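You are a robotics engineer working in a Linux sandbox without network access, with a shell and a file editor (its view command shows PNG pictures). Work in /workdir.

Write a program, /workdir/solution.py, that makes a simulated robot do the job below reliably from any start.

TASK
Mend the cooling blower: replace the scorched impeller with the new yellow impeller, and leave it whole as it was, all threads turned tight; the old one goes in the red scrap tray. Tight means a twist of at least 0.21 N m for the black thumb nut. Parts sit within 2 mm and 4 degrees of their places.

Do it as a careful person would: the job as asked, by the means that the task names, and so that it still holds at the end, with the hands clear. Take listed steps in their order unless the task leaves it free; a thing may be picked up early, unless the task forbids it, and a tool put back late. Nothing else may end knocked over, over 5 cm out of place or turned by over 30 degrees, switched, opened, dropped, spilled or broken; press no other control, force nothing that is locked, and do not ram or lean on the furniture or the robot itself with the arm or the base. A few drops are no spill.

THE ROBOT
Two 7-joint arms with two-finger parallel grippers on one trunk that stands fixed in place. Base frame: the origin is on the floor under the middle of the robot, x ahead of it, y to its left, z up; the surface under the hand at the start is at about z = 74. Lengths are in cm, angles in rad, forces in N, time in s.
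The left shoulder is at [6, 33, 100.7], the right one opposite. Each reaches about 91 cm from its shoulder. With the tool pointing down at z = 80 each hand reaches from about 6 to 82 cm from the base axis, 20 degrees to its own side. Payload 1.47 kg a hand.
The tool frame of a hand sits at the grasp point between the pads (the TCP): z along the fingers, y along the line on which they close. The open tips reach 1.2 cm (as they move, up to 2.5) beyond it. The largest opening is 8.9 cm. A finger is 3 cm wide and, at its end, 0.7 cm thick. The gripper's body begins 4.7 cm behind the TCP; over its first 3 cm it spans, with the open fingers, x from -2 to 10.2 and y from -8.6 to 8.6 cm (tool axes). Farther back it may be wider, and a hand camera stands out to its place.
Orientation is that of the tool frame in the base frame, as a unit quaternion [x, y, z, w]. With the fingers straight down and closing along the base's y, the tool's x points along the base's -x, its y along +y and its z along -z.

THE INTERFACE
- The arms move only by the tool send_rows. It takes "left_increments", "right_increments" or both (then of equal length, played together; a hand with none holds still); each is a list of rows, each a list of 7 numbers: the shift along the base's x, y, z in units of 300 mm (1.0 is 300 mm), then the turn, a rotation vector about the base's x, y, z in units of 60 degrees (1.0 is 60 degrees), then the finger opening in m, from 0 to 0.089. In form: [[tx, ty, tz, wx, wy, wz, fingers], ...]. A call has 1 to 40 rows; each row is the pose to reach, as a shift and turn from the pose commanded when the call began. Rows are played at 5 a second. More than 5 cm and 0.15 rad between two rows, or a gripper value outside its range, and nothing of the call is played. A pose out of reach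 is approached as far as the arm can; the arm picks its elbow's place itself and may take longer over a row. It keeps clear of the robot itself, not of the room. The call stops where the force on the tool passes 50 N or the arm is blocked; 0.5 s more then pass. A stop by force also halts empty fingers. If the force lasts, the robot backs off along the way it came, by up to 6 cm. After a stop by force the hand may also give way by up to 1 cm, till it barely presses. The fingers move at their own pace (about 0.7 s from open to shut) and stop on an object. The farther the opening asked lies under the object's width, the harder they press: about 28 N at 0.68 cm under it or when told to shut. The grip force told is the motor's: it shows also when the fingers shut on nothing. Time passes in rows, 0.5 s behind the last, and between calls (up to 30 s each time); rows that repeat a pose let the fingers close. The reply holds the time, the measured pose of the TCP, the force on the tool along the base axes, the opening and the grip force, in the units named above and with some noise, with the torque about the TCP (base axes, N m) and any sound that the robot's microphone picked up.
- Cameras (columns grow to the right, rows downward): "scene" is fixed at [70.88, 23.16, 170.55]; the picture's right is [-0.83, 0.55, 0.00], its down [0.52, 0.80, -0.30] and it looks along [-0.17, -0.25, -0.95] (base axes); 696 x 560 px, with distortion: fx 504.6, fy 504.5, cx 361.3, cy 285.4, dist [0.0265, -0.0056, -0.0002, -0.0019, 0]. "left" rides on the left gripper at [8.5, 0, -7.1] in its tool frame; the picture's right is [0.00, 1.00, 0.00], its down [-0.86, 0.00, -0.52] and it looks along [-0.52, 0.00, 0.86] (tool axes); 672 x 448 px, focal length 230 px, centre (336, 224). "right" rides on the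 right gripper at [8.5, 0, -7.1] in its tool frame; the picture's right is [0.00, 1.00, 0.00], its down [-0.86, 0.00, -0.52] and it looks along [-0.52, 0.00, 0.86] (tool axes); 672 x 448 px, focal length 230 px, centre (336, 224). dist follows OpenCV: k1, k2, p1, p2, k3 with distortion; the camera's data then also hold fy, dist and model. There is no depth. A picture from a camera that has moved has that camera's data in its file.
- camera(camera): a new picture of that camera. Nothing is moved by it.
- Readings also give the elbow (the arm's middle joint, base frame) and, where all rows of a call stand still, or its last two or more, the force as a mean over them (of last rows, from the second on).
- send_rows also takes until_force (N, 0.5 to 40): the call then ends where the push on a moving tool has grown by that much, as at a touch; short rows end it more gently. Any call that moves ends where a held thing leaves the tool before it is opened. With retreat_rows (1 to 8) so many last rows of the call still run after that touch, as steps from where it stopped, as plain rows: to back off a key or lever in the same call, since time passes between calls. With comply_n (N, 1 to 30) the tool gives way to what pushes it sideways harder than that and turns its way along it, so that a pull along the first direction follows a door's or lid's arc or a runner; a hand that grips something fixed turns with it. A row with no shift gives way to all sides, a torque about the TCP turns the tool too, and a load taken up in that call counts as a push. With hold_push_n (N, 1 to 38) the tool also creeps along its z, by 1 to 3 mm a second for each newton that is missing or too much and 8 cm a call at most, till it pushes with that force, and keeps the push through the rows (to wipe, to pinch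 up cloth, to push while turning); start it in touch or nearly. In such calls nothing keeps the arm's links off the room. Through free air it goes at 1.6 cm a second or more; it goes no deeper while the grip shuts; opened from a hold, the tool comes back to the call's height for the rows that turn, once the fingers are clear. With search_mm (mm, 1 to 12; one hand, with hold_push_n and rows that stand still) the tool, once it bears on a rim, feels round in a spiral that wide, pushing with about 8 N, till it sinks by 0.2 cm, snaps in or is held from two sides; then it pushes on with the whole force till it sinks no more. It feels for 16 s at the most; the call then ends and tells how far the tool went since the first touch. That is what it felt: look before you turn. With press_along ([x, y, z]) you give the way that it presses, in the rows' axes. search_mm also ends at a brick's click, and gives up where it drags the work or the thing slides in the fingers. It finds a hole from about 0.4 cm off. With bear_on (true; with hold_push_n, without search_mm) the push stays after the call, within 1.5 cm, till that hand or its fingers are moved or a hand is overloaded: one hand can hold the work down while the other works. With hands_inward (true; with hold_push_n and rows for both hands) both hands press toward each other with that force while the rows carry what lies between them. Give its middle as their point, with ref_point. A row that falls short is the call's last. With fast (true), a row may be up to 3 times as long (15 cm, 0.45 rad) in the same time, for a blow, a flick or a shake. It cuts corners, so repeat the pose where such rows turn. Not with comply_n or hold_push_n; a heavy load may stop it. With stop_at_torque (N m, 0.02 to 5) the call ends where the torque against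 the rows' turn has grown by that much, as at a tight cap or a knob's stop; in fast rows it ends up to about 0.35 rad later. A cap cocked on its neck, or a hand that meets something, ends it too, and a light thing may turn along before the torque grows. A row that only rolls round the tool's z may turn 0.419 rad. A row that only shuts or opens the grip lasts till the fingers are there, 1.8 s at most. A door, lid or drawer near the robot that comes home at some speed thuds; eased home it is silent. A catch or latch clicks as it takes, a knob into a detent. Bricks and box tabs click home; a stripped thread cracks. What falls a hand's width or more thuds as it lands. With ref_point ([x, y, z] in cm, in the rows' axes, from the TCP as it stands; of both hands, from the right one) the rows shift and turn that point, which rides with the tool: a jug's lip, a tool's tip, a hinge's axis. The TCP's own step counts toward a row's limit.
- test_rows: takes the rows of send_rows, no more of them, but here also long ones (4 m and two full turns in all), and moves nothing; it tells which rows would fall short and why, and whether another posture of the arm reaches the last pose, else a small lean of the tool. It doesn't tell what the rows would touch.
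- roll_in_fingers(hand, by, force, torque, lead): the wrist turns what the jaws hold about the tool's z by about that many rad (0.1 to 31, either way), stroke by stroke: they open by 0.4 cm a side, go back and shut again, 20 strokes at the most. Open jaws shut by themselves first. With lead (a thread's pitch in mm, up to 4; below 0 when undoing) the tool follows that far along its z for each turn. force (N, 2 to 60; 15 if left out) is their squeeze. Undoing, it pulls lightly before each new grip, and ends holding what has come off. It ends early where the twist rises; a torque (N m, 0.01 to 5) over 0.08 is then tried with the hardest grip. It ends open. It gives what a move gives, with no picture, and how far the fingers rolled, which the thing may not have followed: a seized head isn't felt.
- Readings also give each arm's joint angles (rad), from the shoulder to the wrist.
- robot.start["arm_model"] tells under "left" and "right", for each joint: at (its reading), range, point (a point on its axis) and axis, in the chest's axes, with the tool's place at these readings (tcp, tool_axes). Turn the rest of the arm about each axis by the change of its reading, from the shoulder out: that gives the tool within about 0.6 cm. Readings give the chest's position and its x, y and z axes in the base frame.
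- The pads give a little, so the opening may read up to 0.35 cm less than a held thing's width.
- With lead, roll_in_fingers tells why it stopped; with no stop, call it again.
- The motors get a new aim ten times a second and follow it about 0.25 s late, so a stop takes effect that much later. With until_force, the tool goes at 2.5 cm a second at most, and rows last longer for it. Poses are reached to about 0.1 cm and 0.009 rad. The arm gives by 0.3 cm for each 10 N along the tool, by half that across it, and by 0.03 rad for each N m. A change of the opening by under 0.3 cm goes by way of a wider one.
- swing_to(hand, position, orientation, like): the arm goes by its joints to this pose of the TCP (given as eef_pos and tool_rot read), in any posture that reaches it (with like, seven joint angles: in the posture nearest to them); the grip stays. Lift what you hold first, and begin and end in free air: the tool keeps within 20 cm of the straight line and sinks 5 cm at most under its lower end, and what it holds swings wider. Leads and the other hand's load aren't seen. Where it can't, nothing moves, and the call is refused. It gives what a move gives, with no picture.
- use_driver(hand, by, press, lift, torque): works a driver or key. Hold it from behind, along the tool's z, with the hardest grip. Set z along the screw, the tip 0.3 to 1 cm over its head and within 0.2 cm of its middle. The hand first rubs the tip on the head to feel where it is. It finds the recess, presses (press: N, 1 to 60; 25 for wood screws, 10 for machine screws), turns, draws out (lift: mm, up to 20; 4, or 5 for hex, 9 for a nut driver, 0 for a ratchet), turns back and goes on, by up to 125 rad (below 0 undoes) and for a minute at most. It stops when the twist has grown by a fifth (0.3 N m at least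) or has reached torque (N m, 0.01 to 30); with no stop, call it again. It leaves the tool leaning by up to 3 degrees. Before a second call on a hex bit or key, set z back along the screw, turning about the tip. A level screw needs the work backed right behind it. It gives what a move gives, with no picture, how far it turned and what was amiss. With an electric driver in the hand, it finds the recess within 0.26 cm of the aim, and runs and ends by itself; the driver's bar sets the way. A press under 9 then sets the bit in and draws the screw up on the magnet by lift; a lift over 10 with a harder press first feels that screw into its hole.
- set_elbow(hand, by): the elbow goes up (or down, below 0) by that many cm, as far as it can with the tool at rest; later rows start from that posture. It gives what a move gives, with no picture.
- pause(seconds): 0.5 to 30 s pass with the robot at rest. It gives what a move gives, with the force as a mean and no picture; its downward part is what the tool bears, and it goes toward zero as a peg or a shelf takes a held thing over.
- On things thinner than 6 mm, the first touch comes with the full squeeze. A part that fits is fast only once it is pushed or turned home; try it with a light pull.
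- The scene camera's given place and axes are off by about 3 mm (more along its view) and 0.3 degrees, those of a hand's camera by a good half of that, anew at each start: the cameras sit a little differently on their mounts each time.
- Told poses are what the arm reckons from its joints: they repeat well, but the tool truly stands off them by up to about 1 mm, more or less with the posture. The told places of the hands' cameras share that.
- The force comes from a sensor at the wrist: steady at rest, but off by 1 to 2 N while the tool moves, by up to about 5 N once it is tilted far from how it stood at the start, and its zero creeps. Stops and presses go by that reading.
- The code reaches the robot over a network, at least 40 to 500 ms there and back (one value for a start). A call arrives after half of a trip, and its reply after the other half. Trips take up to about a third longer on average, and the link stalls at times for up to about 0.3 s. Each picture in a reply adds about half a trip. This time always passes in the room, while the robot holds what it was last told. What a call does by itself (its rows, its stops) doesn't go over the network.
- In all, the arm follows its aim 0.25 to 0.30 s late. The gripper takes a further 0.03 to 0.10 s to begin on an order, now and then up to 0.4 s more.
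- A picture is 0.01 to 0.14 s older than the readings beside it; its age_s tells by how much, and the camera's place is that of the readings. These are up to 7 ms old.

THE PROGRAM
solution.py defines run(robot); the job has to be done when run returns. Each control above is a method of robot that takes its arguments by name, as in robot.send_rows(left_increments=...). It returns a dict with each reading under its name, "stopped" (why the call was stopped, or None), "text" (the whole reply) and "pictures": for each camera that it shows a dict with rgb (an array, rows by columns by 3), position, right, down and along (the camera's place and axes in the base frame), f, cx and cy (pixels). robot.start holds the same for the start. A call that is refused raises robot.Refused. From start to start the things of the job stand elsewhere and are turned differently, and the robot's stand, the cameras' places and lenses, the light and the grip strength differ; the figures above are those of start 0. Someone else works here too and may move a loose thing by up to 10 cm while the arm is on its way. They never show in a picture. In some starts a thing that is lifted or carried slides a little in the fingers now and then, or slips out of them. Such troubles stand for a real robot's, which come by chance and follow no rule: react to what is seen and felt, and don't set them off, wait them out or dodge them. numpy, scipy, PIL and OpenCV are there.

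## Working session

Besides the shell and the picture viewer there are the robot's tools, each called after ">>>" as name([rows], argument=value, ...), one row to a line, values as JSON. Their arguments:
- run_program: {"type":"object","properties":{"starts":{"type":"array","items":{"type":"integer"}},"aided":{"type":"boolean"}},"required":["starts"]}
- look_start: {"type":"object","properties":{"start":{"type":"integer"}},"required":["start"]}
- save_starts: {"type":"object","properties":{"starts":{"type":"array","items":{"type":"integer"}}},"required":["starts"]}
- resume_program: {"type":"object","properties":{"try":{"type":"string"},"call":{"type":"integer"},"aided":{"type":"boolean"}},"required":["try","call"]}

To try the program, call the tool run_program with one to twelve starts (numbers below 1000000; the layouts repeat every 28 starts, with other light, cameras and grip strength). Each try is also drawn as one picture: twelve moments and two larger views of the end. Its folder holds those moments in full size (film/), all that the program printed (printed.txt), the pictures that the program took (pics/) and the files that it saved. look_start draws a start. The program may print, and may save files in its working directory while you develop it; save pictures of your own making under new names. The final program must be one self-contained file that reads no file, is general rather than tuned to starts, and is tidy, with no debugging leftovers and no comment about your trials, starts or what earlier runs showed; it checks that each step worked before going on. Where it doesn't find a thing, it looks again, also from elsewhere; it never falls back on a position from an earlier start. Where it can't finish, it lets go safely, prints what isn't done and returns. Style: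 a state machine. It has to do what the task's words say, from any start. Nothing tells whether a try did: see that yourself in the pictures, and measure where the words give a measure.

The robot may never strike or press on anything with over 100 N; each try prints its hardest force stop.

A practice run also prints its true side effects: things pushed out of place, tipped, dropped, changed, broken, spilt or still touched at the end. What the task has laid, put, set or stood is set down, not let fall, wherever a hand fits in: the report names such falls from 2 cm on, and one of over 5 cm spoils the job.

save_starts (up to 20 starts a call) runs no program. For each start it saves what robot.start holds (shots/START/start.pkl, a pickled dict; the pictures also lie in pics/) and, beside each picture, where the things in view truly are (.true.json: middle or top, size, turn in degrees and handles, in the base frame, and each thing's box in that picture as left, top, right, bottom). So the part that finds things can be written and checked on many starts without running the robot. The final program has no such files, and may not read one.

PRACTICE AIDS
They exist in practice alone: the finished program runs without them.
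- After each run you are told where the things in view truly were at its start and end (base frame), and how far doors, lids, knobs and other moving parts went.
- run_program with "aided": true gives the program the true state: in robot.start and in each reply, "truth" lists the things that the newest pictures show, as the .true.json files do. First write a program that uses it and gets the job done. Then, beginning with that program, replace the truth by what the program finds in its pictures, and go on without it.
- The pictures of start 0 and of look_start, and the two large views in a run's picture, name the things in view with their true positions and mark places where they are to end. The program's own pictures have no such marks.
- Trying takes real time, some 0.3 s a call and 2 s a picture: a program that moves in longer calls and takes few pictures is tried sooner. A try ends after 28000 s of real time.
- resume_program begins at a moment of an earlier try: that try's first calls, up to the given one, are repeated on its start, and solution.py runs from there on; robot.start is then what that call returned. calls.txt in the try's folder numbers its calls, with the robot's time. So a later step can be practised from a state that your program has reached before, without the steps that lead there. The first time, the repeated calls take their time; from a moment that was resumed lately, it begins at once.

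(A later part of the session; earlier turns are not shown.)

View /tmp/a.png

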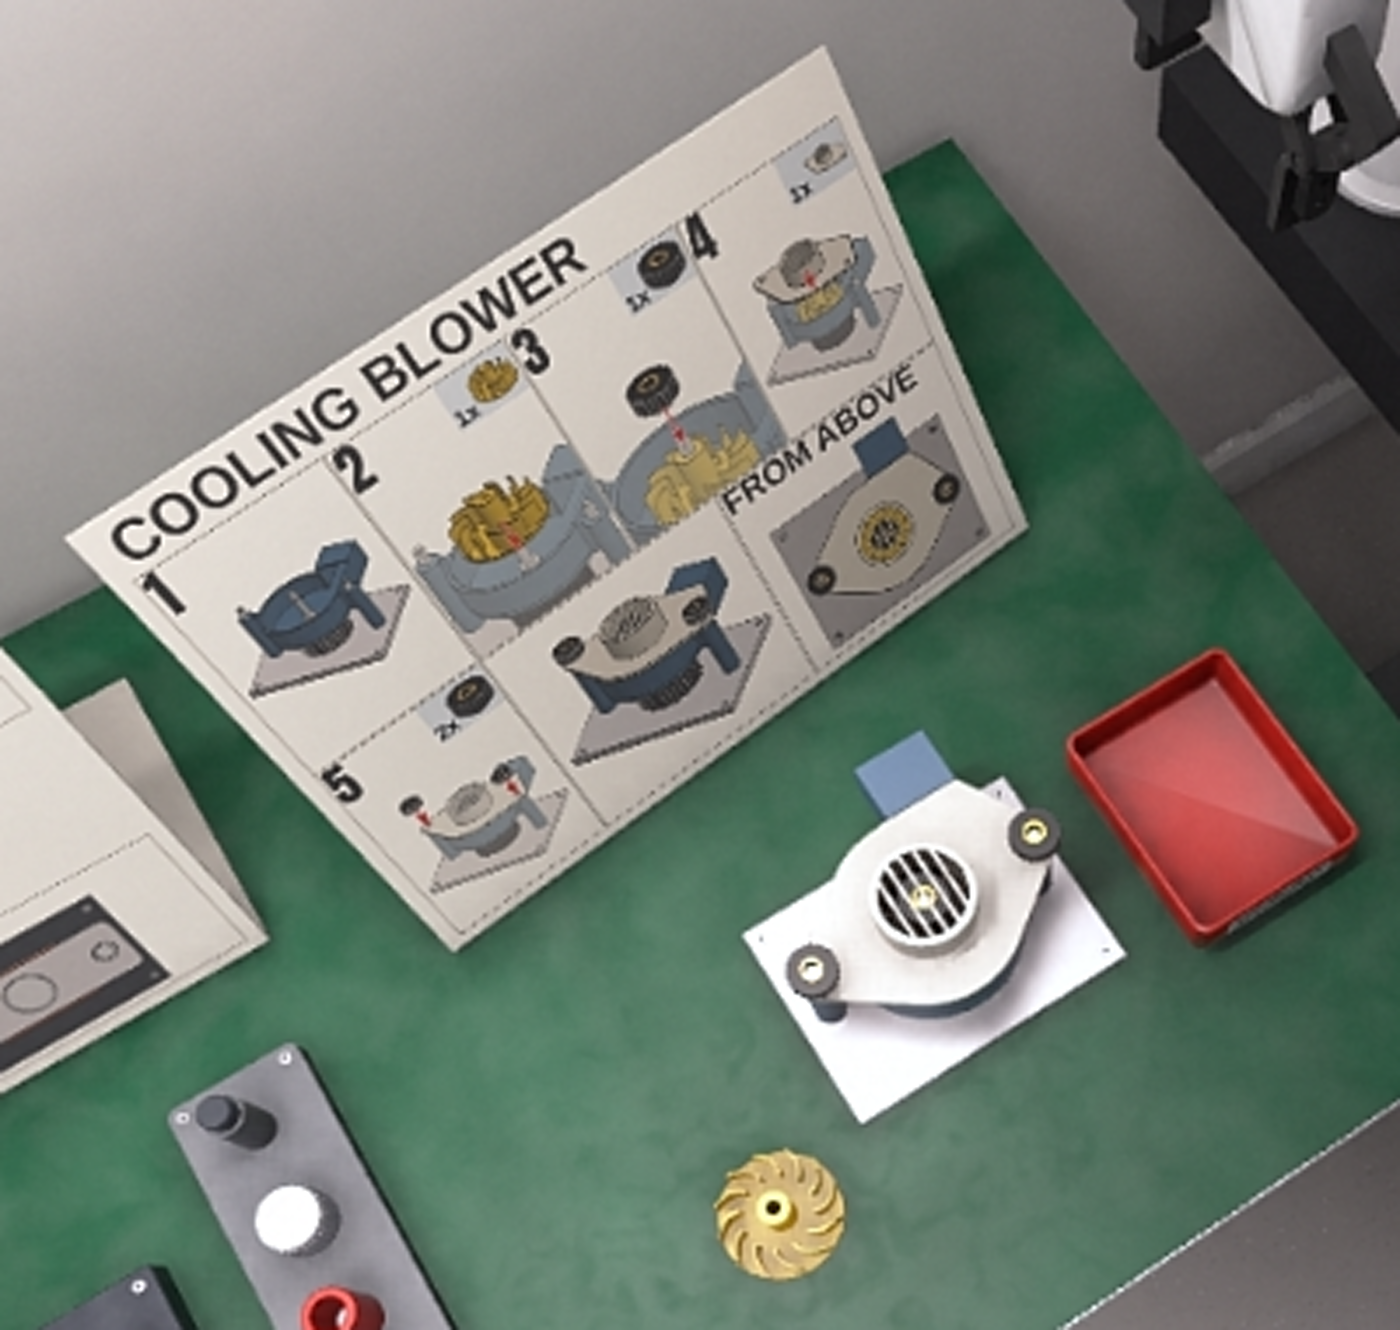

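View /tmp/m0.png

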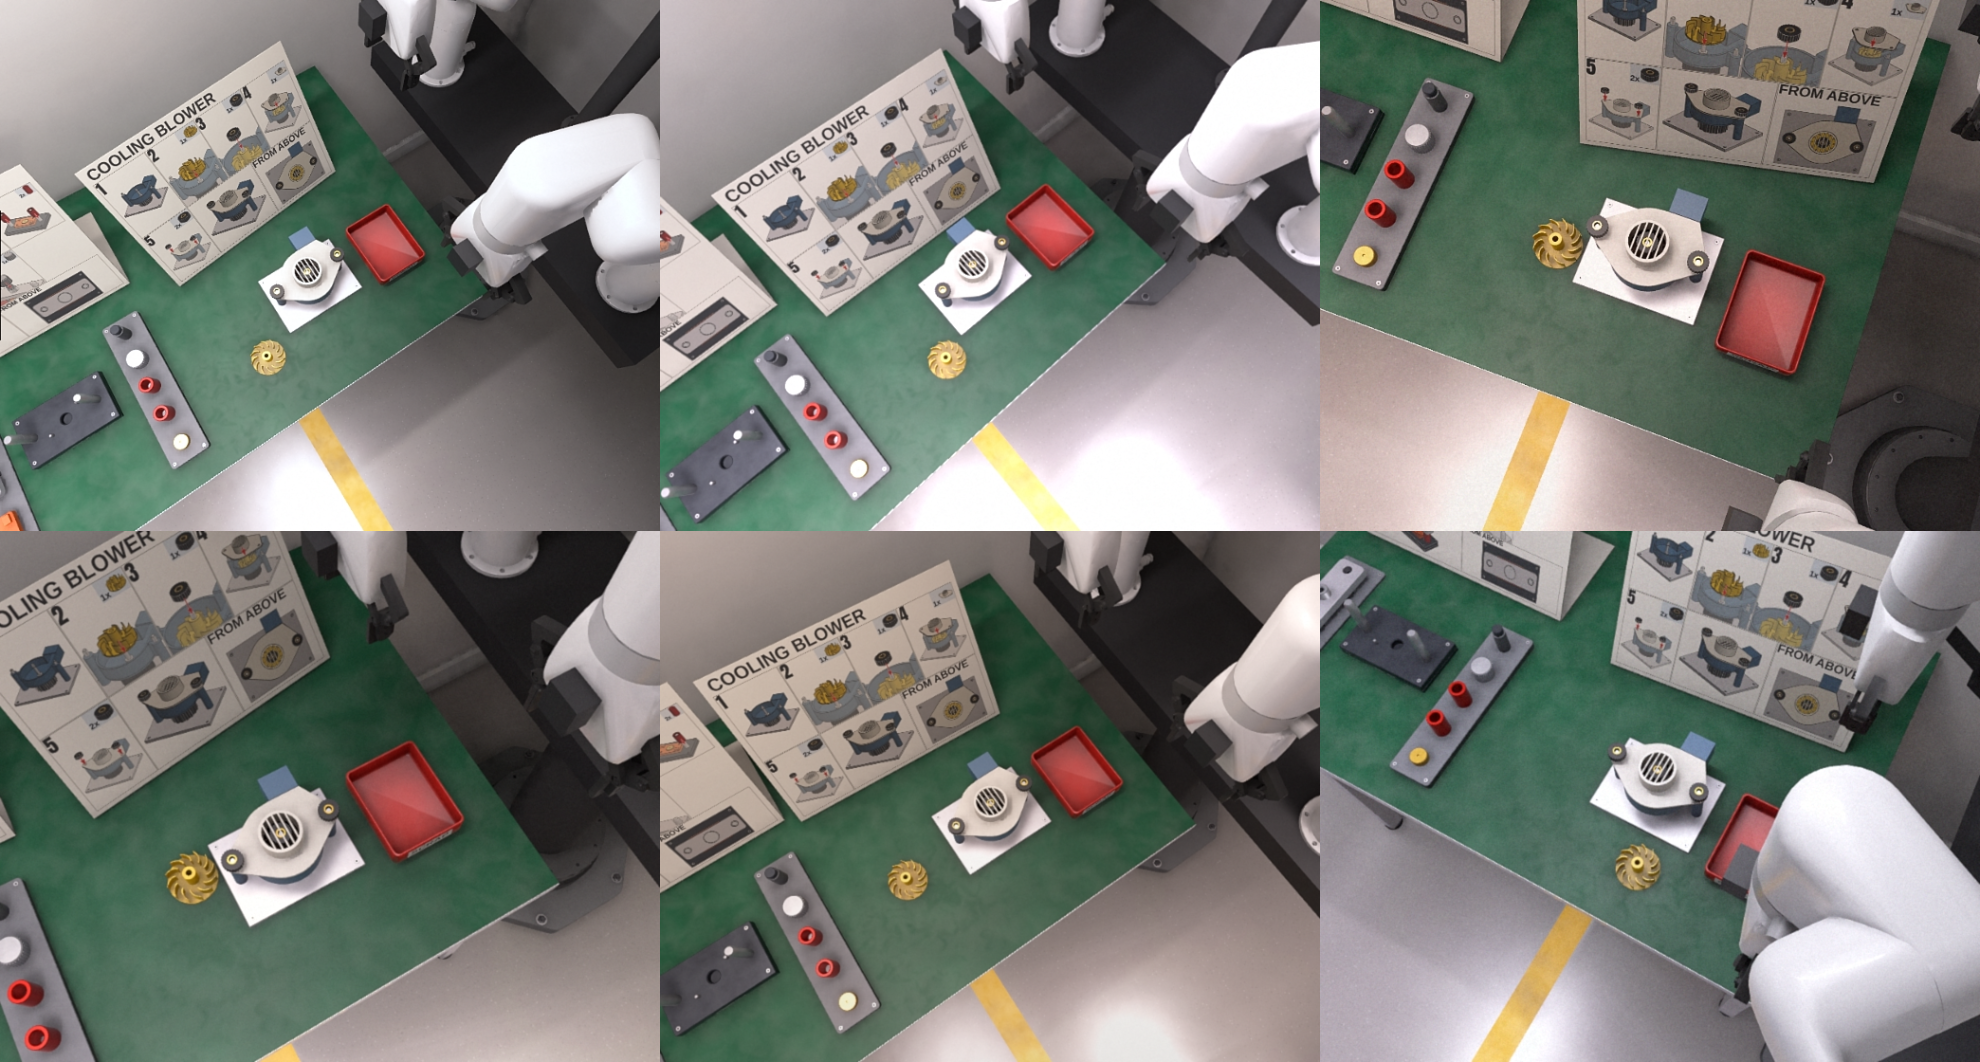

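View /tmp/m1.png

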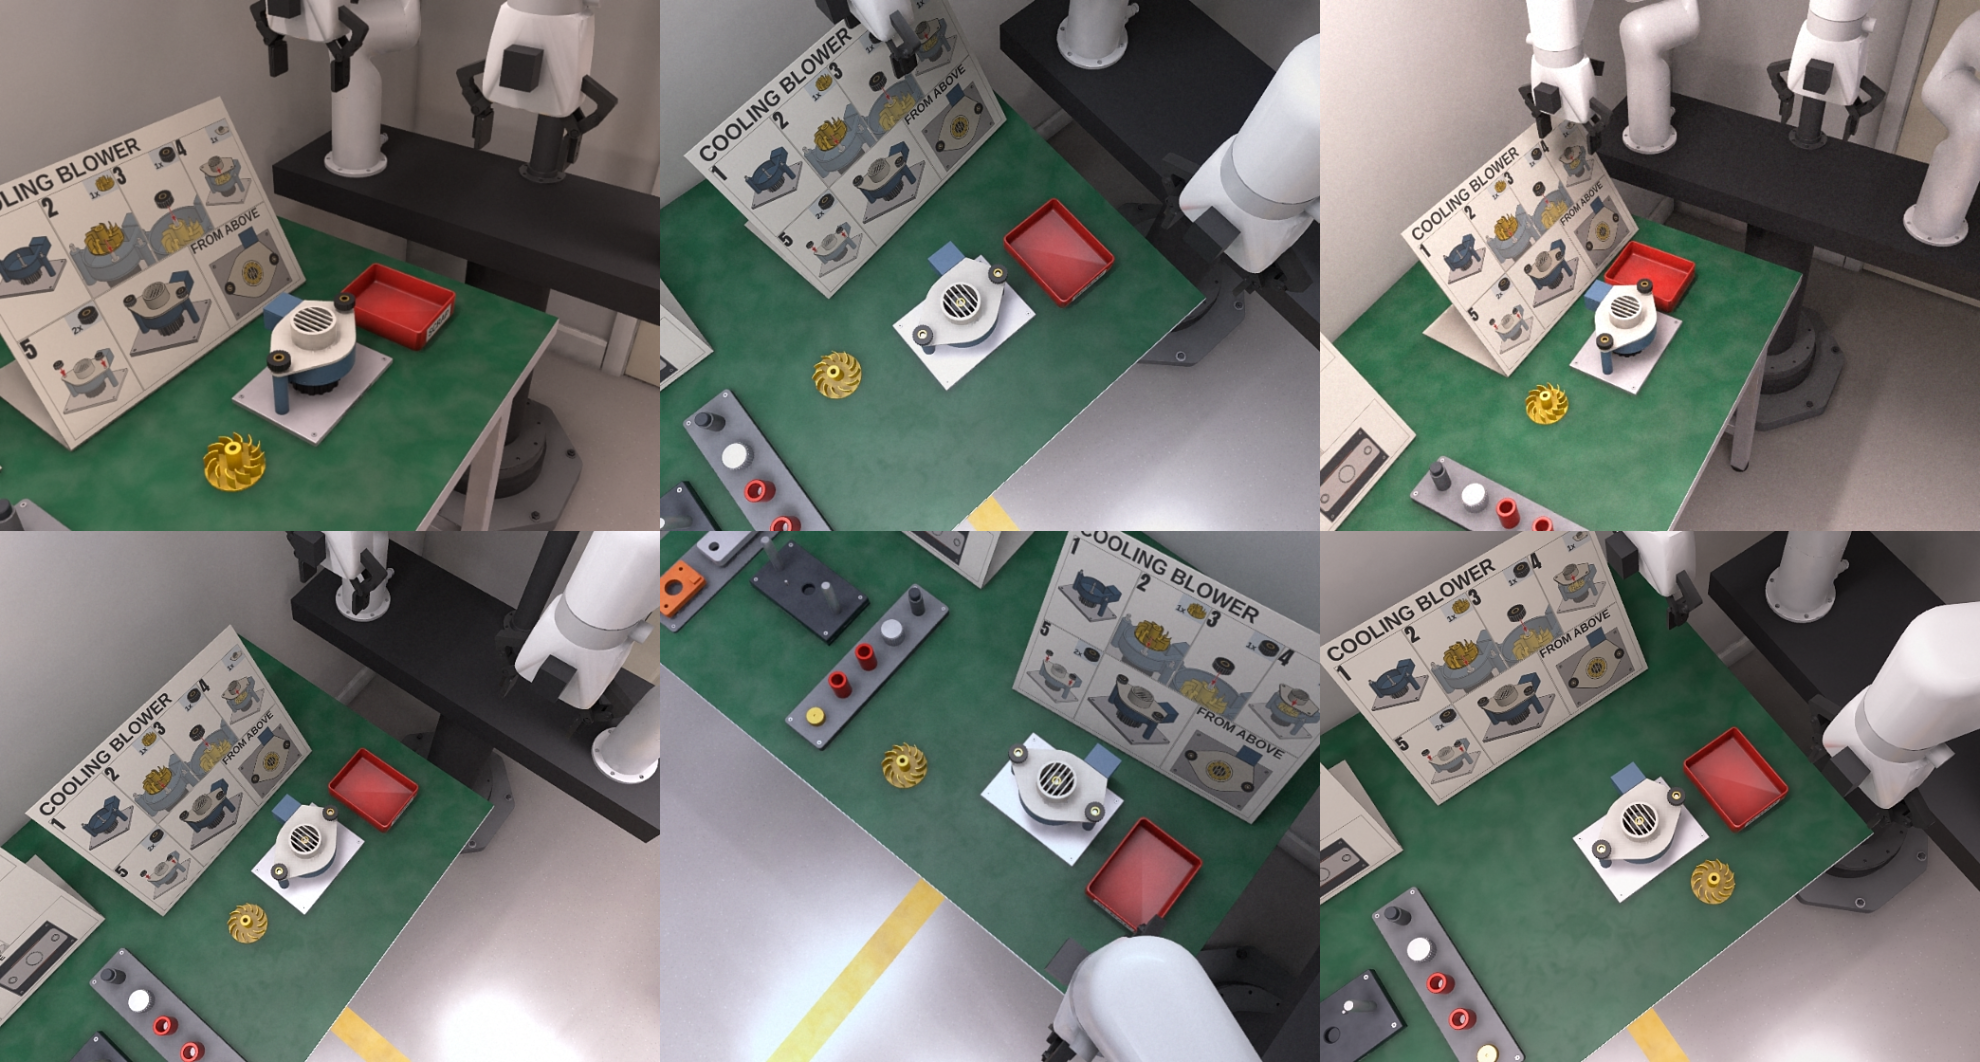

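View /tmp/m3.png

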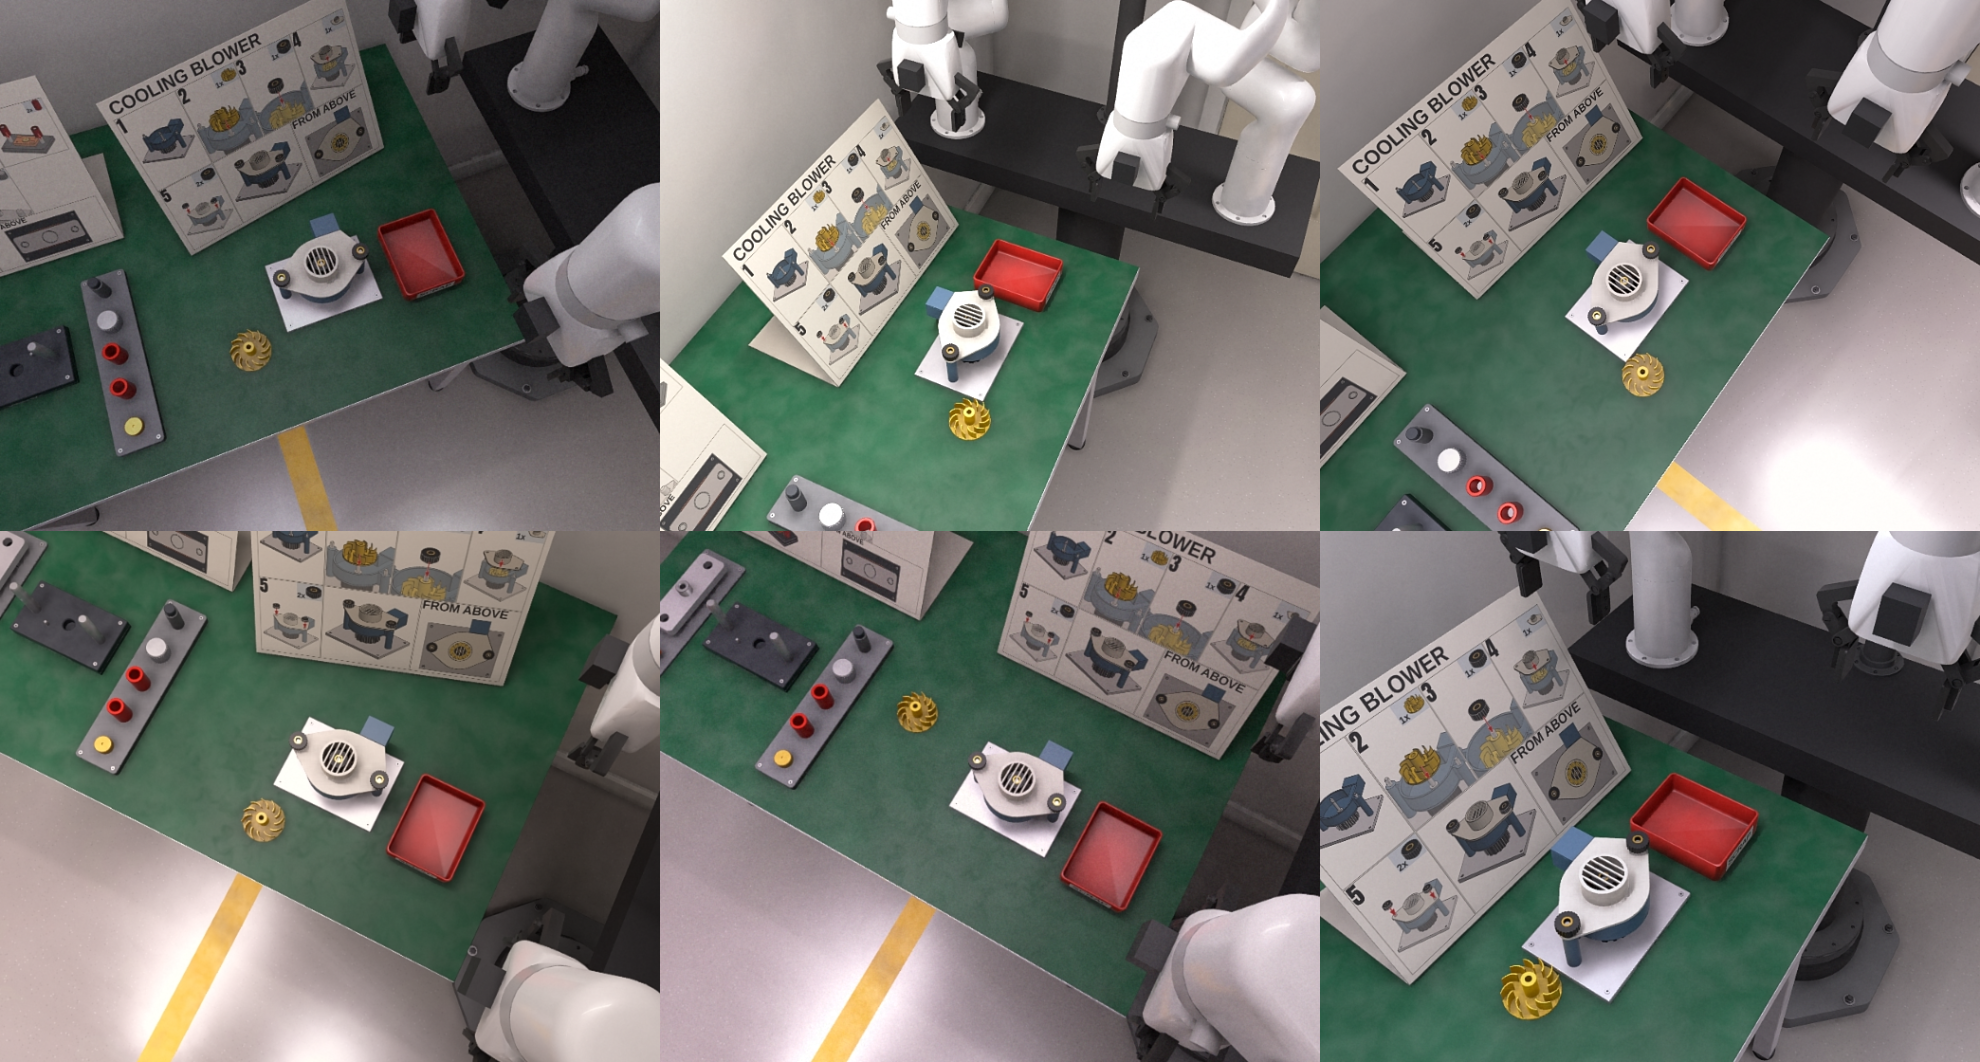

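```bash
mkdir -p /workdir/dev && cd /workdir && cat > dev/xlib.py <<'E'
import numpy as np, pickle
from scipy.spatial.transform import Rotation as Rot

def ori(psi, lean=0.0):
    """tool x points to heading psi (deg); lean (deg) tips the fingers toward psi."""
    base = np.array([[1,0,0],[0,-1,0],[0,0,-1.]])
    return Rot.from_euler('z',psi,degrees=True)*Rot.from_euler('y',-lean,degrees=True)*Rot.from_matrix(base)

class Arm:
    def __init__(s, robot, side):
        s.r=robot; s.side=side; s.last=robot.start; s.open=robot.start[side+'_grip_width']
        if robot.start[side+'_gripper_force']>3: s.open=max(0,s.open-1)
    @property
    def p(s): return np.array(s.last[s.side+'_eef_pos'])
    @property
    def R(s): return Rot.from_quat(s.last[s.side+'_tool_rot'])
    @property
    def psi(s):
        y=s.R.as_matrix()[:,1]; return np.degrees(np.arctan2(y[0],-y[1]))
    def show(s,tag=''):
        l=s.last;d=s.side
        print(f"{tag} t={l['time_s']:.1f} p={l[d+'_eef_pos']} psi={s.psi:.1f} z={np.round(s.R.as_matrix()[:2,2],3)} F={l[d+'_contact_force']} T={l[d+'_torque']} w={l[d+'_grip_width']} g={l[d+'_gripper_force']} j7={l[d+'_joint angles'][6]} stop={l['stopped']}")
        extra=[x for x in l['text'].split('\n') if not x.startswith(('left_','right_','chest','time_s'))]
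        if extra: print('    ',extra)
    def send(s,rows,**k):
        s.last=s.r.send_rows(**{s.side+'_increments':[list(map(float,r)) for r in rows]},**k); return s.last
    def go(s,p=None,R=None,w=None,step=2.5,astep=0.13,hold=0,tag='go',**k):
        p=s.p if p is None else np.array(p,float)
        d=p-s.p; rv=np.zeros(3) if R is None else (R*s.R.inv()).as_rotvec()
        if w is not None: s.open=w
        n=int(min(40-hold,max(1,np.ceil(np.linalg.norm(d)/step),np.ceil(np.linalg.norm(rv)/astep))))
        rows=[[*(d*t/30),*(rv*t/(np.pi/3)),min(s.open,8.9)/100] for t in list(np.arange(1,n+1)/n)+[1]*hold]
        s.send(rows,**k); s.show(tag); return s.last
    def by(s,d,**k): return s.go(s.p+np.array(d),**k)
    def roll(s,**k):
        s.last=s.r.roll_in_fingers(hand=s.side,**k); s.show('roll '+str(k)); return s.last
    def pic(s,cam=None,truth=None):
        r=s.r.camera(camera=cam or s.side)
        if truth:
            for t in r.get('truth',[]):
                if any(x in t['name'] for x in truth): print('      ',t['name'],t.get('centre'),t['yaw'],t.get('tilt'))
        return r
def things(robot,name):
    return [t for t in robot.start['truth'] if t['name']==name]
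E
cat > dev/e1.py <<'E'
def run(robot):
    a=Arm(robot,'right')
    print(robot.start['truth'])
    B=np.array([61.5,-3.0])
    r=a.go([52,-6,104],ori(90))
    print(r.keys(), r['pictures'].keys()); print(r['text'])
    a.pic()
    a.go([*B,92],ori(90)); a.pic()
    a.go([*B,88],ori(30)); a.pic()
    a.go([54.7,-3,88],ori(90)); a.pic()
    a.go([54,10,88],ori(90))
    for w in (8.9,6,4,2.8,1.5,0):
        a.go([54,10,78],ori(90),w=w,hold=4)
        a.by([0,0,-4],step=0.2,until_force=3,tag=f'touch {w}')
        a.last=robot.pause(seconds=0.5); a.show('pause')
        if w in(2.8,0): a.pic()
        a.by([0,0,2])
    a.go([54,10,88],ori(90),w=4.5)
    a.go([54.7,-3,88],ori(90))
    a.go([54.7,-3,84.6],ori(90),step=1); a.pic()
    a.go([54.7,-3,84.6],ori(90),step=1)
    a.go(w=2.3,tag='grip'); a.pic(truth=['nut'])
    a.roll(by=-3.14,force=40,lead=-1.0); a.pic(truth=['nut'])
    a.roll(by=-6.28,force=15,lead=-1.0); a.pic(truth=['nut'])
    a.roll(by=-31,force=15,lead=-1.0); a.pic(truth=['nut'])
E
cat dev/xlib.py dev/e1.py > solution.py
```

```text
(no output)
```

>>> run_program(starts=[0], aided=true)

```text
start 0: the program ran to its end; ended at 181 s after 48 calls; force stops 0; side effects: none; picture: runs/003_start0/film.png
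truly, at the start (base frame, cm): yellow impeller middle [76.4, 5.2, 75.6], turned 87.0 degrees; blower cover middle [61.5, -3.1, 82.9], turned 180.0 degrees; black thumb nut middle [61.5, -3.0, 82.9], turned 180.0 degrees; black thumb nut middle [68.3, -3.0, 82.5], turned 180.0 degrees; black thumb nut middle [54.7, -3.0, 82.5], turned 180.0 degrees; scorched impeller middle [61.5, -3.0, 80.6], turned 180.0 degrees; scrap tray top [43.8, -1.5, 74.4], turned 180.0 degrees; red scrap tray middle [43.8, -1.5, 75.8], turned 180.0 degrees; leaflet middle [64.5, -29.5, 87.3], turned -173.0 degrees
truly, at the end (base frame, cm): yellow impeller middle [76.4, 5.2, 75.6], turned 87.0 degrees; blower cover middle [61.5, -3.1, 82.9], turned 180.0 degrees; black thumb nut middle [61.5, -3.0, 82.9], turned 180.0 degrees; black thumb nut middle [68.3, -3.0, 82.5], turned 180.0 degrees; black thumb nut middle [54.7, -3.0, 83.0], turned 130.0 degrees; scorched impeller middle [61.5, -3.0, 80.6], turned 180.0 degrees; scrap tray top [43.8, -1.5, 74.4], turned 180.0 degrees; red scrap tray middle [43.8, -1.5, 75.8], turned 180.0 degrees; leaflet middle [64.5, -29.5, 87.3], turned -173.0 degrees; red stop collar middle [97.5, -2.0, 77.4], turned 180.0 degrees; knurled cap nut middle [97.5, -8.0, 76.6], turned 180.0 degrees; red stop collar middle [97.5, 4.0, 77.4], turned 180.0 degrees; black staking punch middle [97.5, -14.0, 77.6], turned 180.0 degrees
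.09, 10.0, 88.06] psi=90.2 z=[-0.003  0.008] F=[-0.1, 0.2, 0.5] T=[-0.01, -0.02, 0.0] w=4.49 g=0.0 j7=-0.653 stop=None
     ["right joints allow a turn about the tool's z of: [0.0, -2.618]"]
go t=55.1 p=[54.57, -2.94, 87.97] psi=90.3 z=[ 0.001 -0.004] F=[-0.3, 0.0, 0.3] T=[-0.01, -0.03, 0.0] w=4.49 g=0.0 j7=-0.834 stop=None
     ["right joints allow a turn about the tool's z of: [4.189, -2.618]"]
go t=56.5 p=[54.78, -3.05, 84.67] psi=89.7 z=[ 0.001 -0.004] F=[0.0, 0.1, 0.3] T=[-0.01, 0.01, -0.01] w=4.49 g=0.1 j7=-0.808 stop=None
     ["right joints allow a turn about the tool's z of: [4.189, -2.618]"]
go t=57.4 p=[54.68, -3.01, 84.5] psi=89.7 z=[ 0.001 -0.004] F=[0.0, -0.2, 0.3] T=[0.03, 0.0, 0.0] w=4.49 g=0.1 j7=-0.806 stop=None
     ["right joints allow a turn about the tool's z of: [4.189, -2.618]"]
grip t=58.4 p=[54.64, -3.04, 84.48] psi=90.2 z=[-0.003 -0.   ] F=[-2.2, -2.0, 0.2] T=[-0.01, -0.06, -0.06] w=2.81 g=16.1 j7=-0.817 stop=None
     ["right joints allow a turn about the tool's z of: [4.189, -2.618]"]
       black thumb nut [61.5, -3.0, 82.9] 180.0 0
       black thumb nut [68.3, -3.0, 82.5] 180.0 0
       black thumb nut [54.7, -3.0, 82.5] -180.0 0
       knurled cap nut [97.5, -8.0, 76.6] 180.0 0
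roll {'by': -3.14, 'force': 40, 'lead': -1.0} t=81.2 p=[54.64, -3.0, 84.53] psi=90.2 z=[-0.001  0.007] F=[-0.4, 0.1, 0.2] T=[-0.02, -0.06, 0.0] w=4.13 g=0.1 j7=-0.836 stop=None
     ['fingers rolled: -3.142', 'strokes: 3']
       black thumb nut [61.5, -3.0, 82.9] 180.0 0
       black thumb nut [68.3, -3.0, 82.5] 180.0 0
       black thumb nut [54.7, -3.0, 82.6] 0.0 0
       knurled cap nut [97.5, -8.0, 76.6] 180.0 0
roll {'by': -6.28, 'force': 15, 'lead': -1.0} t=116.7 p=[54.66, -3.02, 84.64] psi=90.3 z=[-0.007  0.018] F=[-0.3, 0.0, -0.1] T=[0.0, -0.04, 0.0] w=4.13 g=0.0 j7=-0.869 stop=None
     ['fingers rolled: -6.283', 'strokes: 4']
       black thumb nut [61.5, -3.0, 82.9] 180.0 0
       black thumb nut [68.3, -3.0, 82.5] 180.0 0
       black thumb nut [54.7, -3.0, 82.7] 0.0 0
       knurled cap nut [97.5, -8.0, 76.6] 180.0 0
roll {'by': -31, 'force': 15, 'lead': -1.0} t=180.6 p=[54.64, -3.0, 84.85] psi=-139.9 z=[ 0.001 -0.002] F=[-0.1, -0.2, 0.4] T=[0.03, -0.02, -0.01] w=4.13 g=0.0 j7=-2.951 stop=None
     ['fingers rolled: -14.835', 'strokes: 6']
       black thumb nut [61.5, -3.0, 82.9] 180.0 0
       black thumb nut [68.3, -3.0, 82.5] 180.0 0
       black thumb nut [54.7, -3.0, 83.0] 130.0 0
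       knurled cap nut [97.5, -8.0, 76.6] 180.0 0
```

```bash
cd /workdir; ls runs/003_start0 runs/003_start0/pics; grep -v "joints allow" runs/003_start0/printed.txt | cut -c1-250 | sed -n 2,62p; tail -5 runs/003_start0/calls.txt | cut -c1-300
```

```text
runs/003_start0:
calls.txt
film
film.png
pics
printed.txt
solution.py

runs/003_start0/pics:
000_left.json
000_left.png
000_right.json
000_right.png
000_scene.json
000_scene.png
002_right.json
002_right.png
005_right.json
005_right.png
007_right.json
007_right.png
009_right.json
009_right.png
031_right.json
031_right.png
042_right.json
042_right.png
048_right.json
048_right.png
051_right.json
051_right.png
054_right.json
054_right.png
057_right.json
057_right.png
060_right.json
060_right.png
go t=3.2 p=[52.02, -5.92, 104.03] psi=90.0 z=[-0.003  0.   ] F=[0.3, 0.2, 0.6] T=[-0.03, 0.05, 0.0] w=8.89 g=0.1 j7=-1.021 stop=None
time_s: 3.2
left_eef_pos: [43.55, 15.6, 105.43]
left_tool_rot: [0.0, 1.0, 0.0, 0.0]
left_contact_force: [0.2, 0.1, 0.1]
left_torque: [-0.01, 0.04, 0.0]
left_grip_width: 8.89
left_gripper_force: 0.1
left_joint angles: [0.702, -0.229, -0.237, 2.025, -0.056, 1.34, -2.66]
left_elbow: [5.5, 35.01, 130.4]
right_eef_pos: [52.02, -5.92, 104.03]
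right_tool_rot: [0.707, 0.707, -0.001, -0.001]
right_contact_force: [0.3, 0.2, 0.6]
right_torque: [-0.03, 0.05, 0.0]
right_grip_width: 8.89
right_gripper_force: 0.1
right_joint angles: [0.403, 0.192, 0.145, 1.597, -0.028, 1.356, -1.021]
right_elbow: [15.49, -28.09, 128.5]
chest position: [-0.01, 0.01, 100.7]
chest axes: [[1.0, 0.0, 0.0001], [0.0, 1.0, 0.0], [-0.0001, 0.0, 1.0]]
go t=5.5 p=[61.5, -3.05, 91.95] psi=90.1 z=[-0.001  0.001] F=[0.2, 0.2, 0.0] T=[-0.03, 0.02, 0.0] w=8.89 g=0.0 j7=-1.037 stop=None
go t=7.9 p=[61.52, -3.09, 88.01] psi=29.8 z=[-0.001 -0.002] F=[0.3, 0.0, 0.4] T=[-0.01, 0.03, -0.01] w=8.89 g=0.1 j7=-0.042 stop=None
go t=10.4 p=[54.61, -2.97, 87.97] psi=90.2 z=[0.006 0.   ] F=[-0.2, -0.3, -0.3] T=[0.04, -0.01, 0.0] w=8.89 g=0.1 j7=-0.963 stop=None
go t=12.8 p=[54.04, 9.96, 88.06] psi=89.8 z=[-0.004  0.001] F=[-0.1, -0.1, -0.1] T=[0.0, -0.03, -0.01] w=8.89 g=0.0 j7=-0.658 stop=None
go t=15.2 p=[53.95, 10.08, 77.98] psi=90.3 z=[ 0.001 -0.001] F=[0.0, -0.1, 0.0] T=[0.01, 0.0, 0.0] w=8.89 g=0.0 j7=-0.614 stop=None
touch 8.9 t=18.8 p=[54.02, 10.06, 75.22] psi=90.3 z=[ 0.    -0.003] F=[-0.2, -0.4, 0.2] T=[0.03, 0.0, 0.02] w=8.89 g=0.0 j7=-0.607 stop=stopped in row 16 (right hand): the force on the tool changed by as much as was asked; the commanded pose now lies
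pause t=19.9 p=[54.03, 10.08, 75.23] psi=90.3 z=[ 0.001 -0.001] F=[-0.1, -0.2, 0.0] T=[0.02, 0.0, 0.0] w=8.89 g=0.1 j7=-0.607 stop=None
go t=20.8 p=[54.0, 10.0, 77.18] psi=90.3 z=[ 0.001 -0.001] F=[0.3, -0.4, 0.1] T=[0.06, 0.04, 0.0] w=8.89 g=0.0 j7=-0.613 stop=None
go t=22.4 p=[54.01, 10.07, 78.02] psi=89.8 z=[ 0.001 -0.004] F=[-0.1, 0.0, 0.1] T=[0.0, -0.01, 0.0] w=6.01 g=0.0 j7=-0.609 stop=None
touch 6 t=25.3 p=[54.03, 10.1, 76.11] psi=89.8 z=[-0.    -0.003] F=[0.1, 0.0, 0.8] T=[0.01, 0.03, 0.01] w=6.01 g=0.3 j7=-0.604 stop=stopped in row 12 (right hand): the force on the tool changed by as much as was asked; the commanded pose now lies on 
pause t=26.4 p=[54.03, 10.1, 76.11] psi=89.8 z=[ 0.001 -0.001] F=[-0.1, -0.2, 0.5] T=[0.02, 0.01, 0.01] w=6.01 g=0.2 j7=-0.604 stop=None
go t=27.3 p=[54.04, 10.05, 78.13] psi=89.8 z=[ 0.001 -0.001] F=[-0.4, -0.3, 0.0] T=[0.05, -0.05, 0.0] w=6.01 g=0.0 j7=-0.611 stop=None
go t=28.9 p=[53.98, 10.0, 78.05] psi=89.8 z=[-0.004  0.004] F=[0.1, 0.0, 0.1] T=[0.0, 0.01, 0.0] w=4.02 g=0.1 j7=-0.616 stop=None
touch 4 t=31.5 p=[53.98, 10.0, 76.42] psi=89.8 z=[-0.004  0.001] F=[-0.6, -0.1, 0.5] T=[-0.01, -0.02, -0.02] w=4.02 g=0.0 j7=-0.611 stop=stopped in row 10 (right hand): the force on the tool changed by as much as was asked; the commanded pose now lie
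pause t=32.5 p=[53.99, 10.0, 76.42] psi=89.8 z=[-0.004  0.001] F=[-0.2, -0.1, 0.4] T=[-0.01, 0.0, 0.0] w=4.02 g=0.1 j7=-0.611 stop=None
go t=33.3 p=[53.97, 9.97, 78.3] psi=89.8 z=[-0.004  0.001] F=[0.0, -0.1, 0.0] T=[0.0, 0.01, 0.01] w=4.02 g=0.1 j7=-0.618 stop=None
go t=35.0 p=[54.03, 10.08, 78.15] psi=90.3 z=[ 0.001 -0.001] F=[-0.2, -0.2, 0.0] T=[0.03, -0.02, 0.0] w=2.81 g=0.0 j7=-0.62 stop=None
touch 2.8 t=37.6 p=[54.0, 10.07, 76.5] psi=90.3 z=[ 0.001 -0.001] F=[-0.3, 0.0, 0.8] T=[-0.01, -0.02, 0.0] w=2.81 g=0.1 j7=-0.614 stop=stopped in row 10 (right hand): the force on the tool changed by as much as was asked; the commanded pose now lies 
pause t=38.6 p=[54.0, 10.07, 76.5] psi=90.3 z=[ 0.001 -0.001] F=[-0.5, -0.2, 0.3] T=[0.01, -0.04, 0.0] w=2.81 g=0.0 j7=-0.614 stop=None
go t=39.8 p=[54.04, 10.08, 78.51] psi=90.3 z=[ 0.001 -0.001] F=[-0.3, 0.3, -0.2] T=[-0.04, -0.05, 0.0] w=2.81 g=0.1 j7=-0.62 stop=None
go t=41.3 p=[53.94, 10.01, 77.94] psi=89.8 z=[ 0.001 -0.001] F=[0.0, -0.4, 0.0] T=[0.05, -0.01, 0.0] w=1.48 g=0.1 j7=-0.611 stop=None
touch 1.5 t=43.8 p=[53.96, 9.97, 76.52] psi=89.8 z=[ 0.001 -0.001] F=[-0.1, 0.1, 0.6] T=[-0.02, 0.01, 0.0] w=1.48 g=0.0 j7=-0.607 stop=stopped in row 9 (right hand): the force on the tool changed by as much as was asked; the commanded pose now lies o
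pause t=44.8 p=[53.96, 9.97, 76.52] psi=89.8 z=[ 0.001 -0.001] F=[-0.1, 0.1, 0.4] T=[-0.01, 0.01, 0.0] w=1.48 g=0.0 j7=-0.607 stop=None
go t=45.8 p=[54.0, 9.96, 78.49] psi=89.8 z=[ 0.004 -0.001] F=[0.0, 0.1, 0.2] T=[-0.01, 0.0, 0.0] w=1.48 g=0.1 j7=-0.613 stop=None
go t=47.4 p=[53.95, 9.99, 78.07] psi=89.8 z=[-0.006  0.003] F=[-0.2, 0.1, 0.0] T=[-0.02, -0.02, 0.0] w=0.0 g=22.9 j7=-0.618 stop=None
touch 0 t=49.9 p=[53.92, 10.04, 76.44] psi=89.8 z=[-0.006  0.003] F=[0.3, 0.0, 0.4] T=[0.03, 0.02, 0.0] w=0.0 g=22.2 j7=-0.613 stop=stopped in row 10 (right hand): the force on the tool changed by as much as was asked; the commanded pose now lies on 
pause t=50.9 p=[53.92, 10.03, 76.44] psi=89.8 z=[-0.006  0.003] F=[-0.1, 0.0, 0.3] T=[0.0, 0.0, 0.0] w=0.0 g=22.8 j7=-0.613 stop=None
go t=51.8 p=[53.92, 9.99, 78.38] psi=89.8 z=[-0.004  0.001] F=[0.0, -0.2, 0.1] T=[0.03, 0.01, 0.0] w=0.0 g=22.7 j7=-0.62 stop=None
go t=53.3 p=[54.09, 10.0, 88.06] psi=90.2 z=[-0.003  0.008] F=[-0.1, 0.2, 0.5] T=[-0.01, -0.02, 0.0] w=4.49 g=0.0 j7=-0.653 stop=None
go t=55.1 p=[54.57, -2.94, 87.97] psi=90.3 z=[ 0.001 -0.004] F=[-0.3, 0.0, 0.3] T=[-0.01, -0.03, 0.0] w=4.49 g=0.0 j7=-0.834 stop=None
go t=56.5 p=[54.78, -3.05, 84.67] psi=89.7 z=[ 0.001 -0.004] F=[0.0, 0.1, 0.3] T=[-0.01, 0.01, -0.01] w=4.49 g=0.1 j7=-0.808 stop=None
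go t=57.4 p=[54.68, -3.01, 84.5] psi=89.7 z=[ 0.001 -0.004] F=[0.0, -0.2, 0.3] T=[0.03, 0.0, 0.0] w=4.49 g=0.1 j7=-0.806 stop=None
grip t=58.4 p=[54.64, -3.04, 84.48] psi=90.2 z=[-0.003 -0.   ] F=[-2.2, -2.0, 0.2] T=[-0.01, -0.06, -0.06] w=2.81 g=16.1 j7=-0.817 stop=None
       black thumb nut [61.5, -3.0, 82.9] 180.0 0
       black thumb nut [68.3, -3.0, 82.5] 180.0 0
       black thumb nut [54.7, -3.0, 82.5] -180.0 0
       knurled cap nut [97.5, -8.0, 76.6] 180.0 0
roll {'by': -3.14, 'force': 40, 'lead': -1.0} t=81.2 p=[54.64, -3.0, 84.53] psi=90.2 z=[-0.001  0.007] F=[-0.4, 0.1, 0.2] T=[-0.02, -0.06, 0.0] w=4.13 g=0.1 j7=-0.836 stop=None
     ['fingers rolled: -3.142', 'strokes: 3']
       black thumb nut [61.5, -3.0, 82.9] 180.0 0
       black thumb nut [68.3, -3.0, 82.5] 180.0 0
44 81.2 s camera
45 116.7 s roll_in_fingers
46 116.8 s camera
47 180.6 s roll_in_fingers
48 180.7 s camera
```

View /workdir/runs/003_start0/film.png

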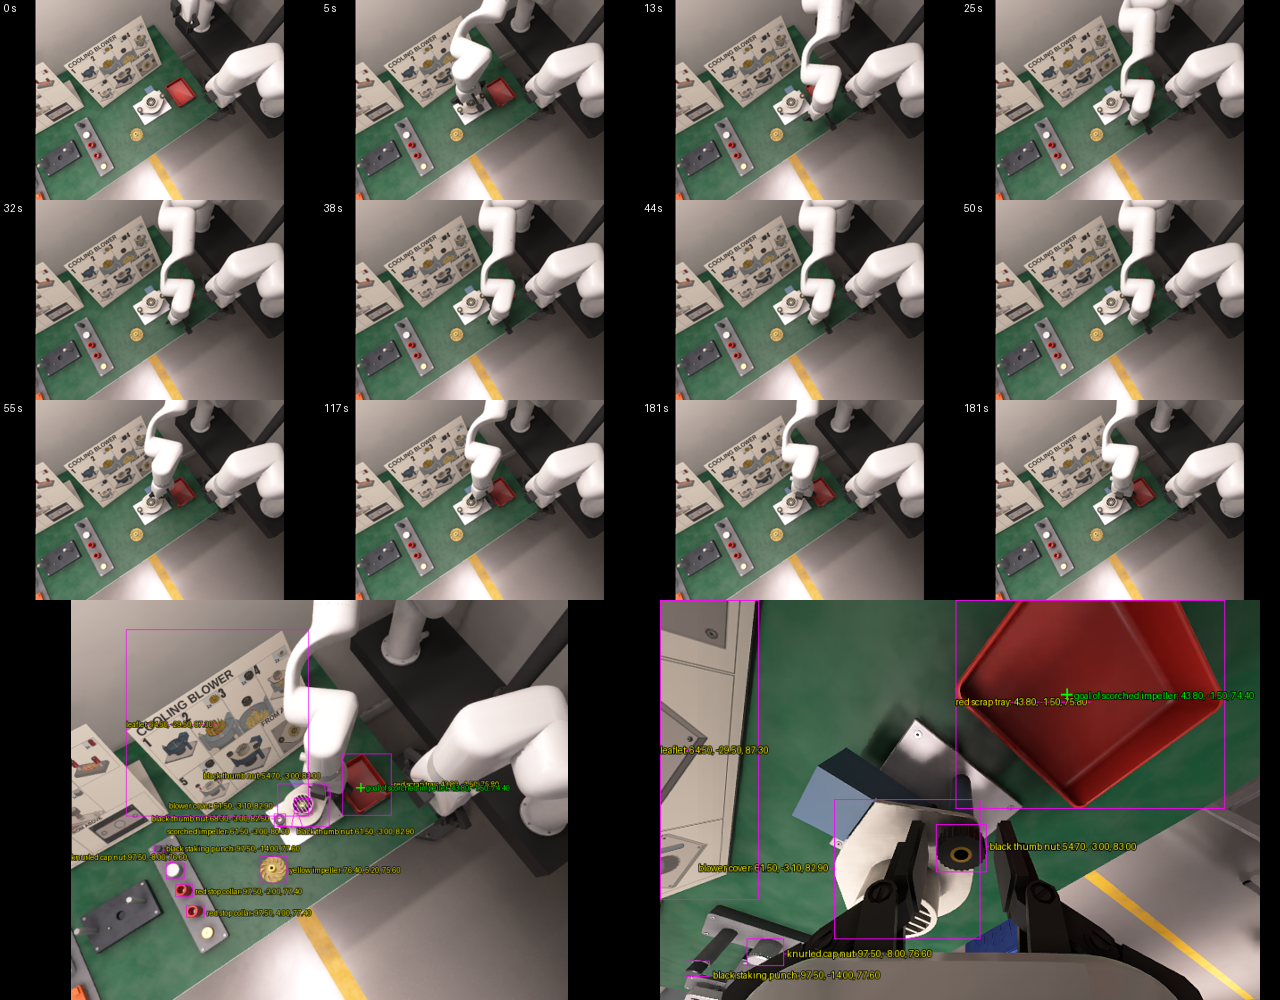

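```bash
cd /workdir; cat > dev/mont.py <<'E'
import sys,cv2,numpy as np,os
# mont.py out cols scale crop(l,t,r,b|-) files...
out,cols,sc,crop=sys.argv[1],int(sys.argv[2]),float(sys.argv[3]),sys.argv[4]
ims=[]
for f in sys.argv[5:]:
    im=cv2.imread(f)
    if crop!='-':
        l,t,r,b=map(int,crop.split(','));im=im[t:b,l:r]
    im=cv2.resize(im,None,fx=sc,fy=sc,interpolation=cv2.INTER_CUBIC if sc>1 else cv2.INTER_AREA)
    g=float(os.environ.get('G',1))
    if g!=1: im=(255*(im/255.)**g).astype(np.uint8)
    cv2.putText(im,'/'.join(f.split('/')[-3:]).replace('pics/','').replace('runs/',''),(3,12),0,0.4,(0,255,255),1)
    ims.append(im)
h=max(i.shape[0] for i in ims);w=max(i.shape[1] for i in ims)
ims=[cv2.copyMakeBorder(i,0,h-i.shape[0],0,w-i.shape[1],0) for i in ims]
while len(ims)%cols: ims.append(ims[0]*0)
cv2.imwrite(out,np.vstack([np.hstack(ims[i:i+cols]) for i in range(0,len(ims),cols)]))
E
P=runs/003_start0/pics; python3 dev/mont.py /tmp/a.png 2 1 - $P/002_right.png $P/005_right.png $P/007_right.png $P/009_right.png $P/031_right.png $P/051_right.png; grep -m1 "stopped in row" runs/003_start0/printed.txt
```

```text
touch 8.9 t=18.8 p=[54.02, 10.06, 75.22] psi=90.3 z=[ 0.    -0.003] F=[-0.2, -0.4, 0.2] T=[0.03, 0.0, 0.02] w=8.89 g=0.0 j7=-0.607 stop=stopped in row 16 (right hand): the force on the tool changed by as much as was asked; the commanded pose now lies on the row's line, as far along as the tool got
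```

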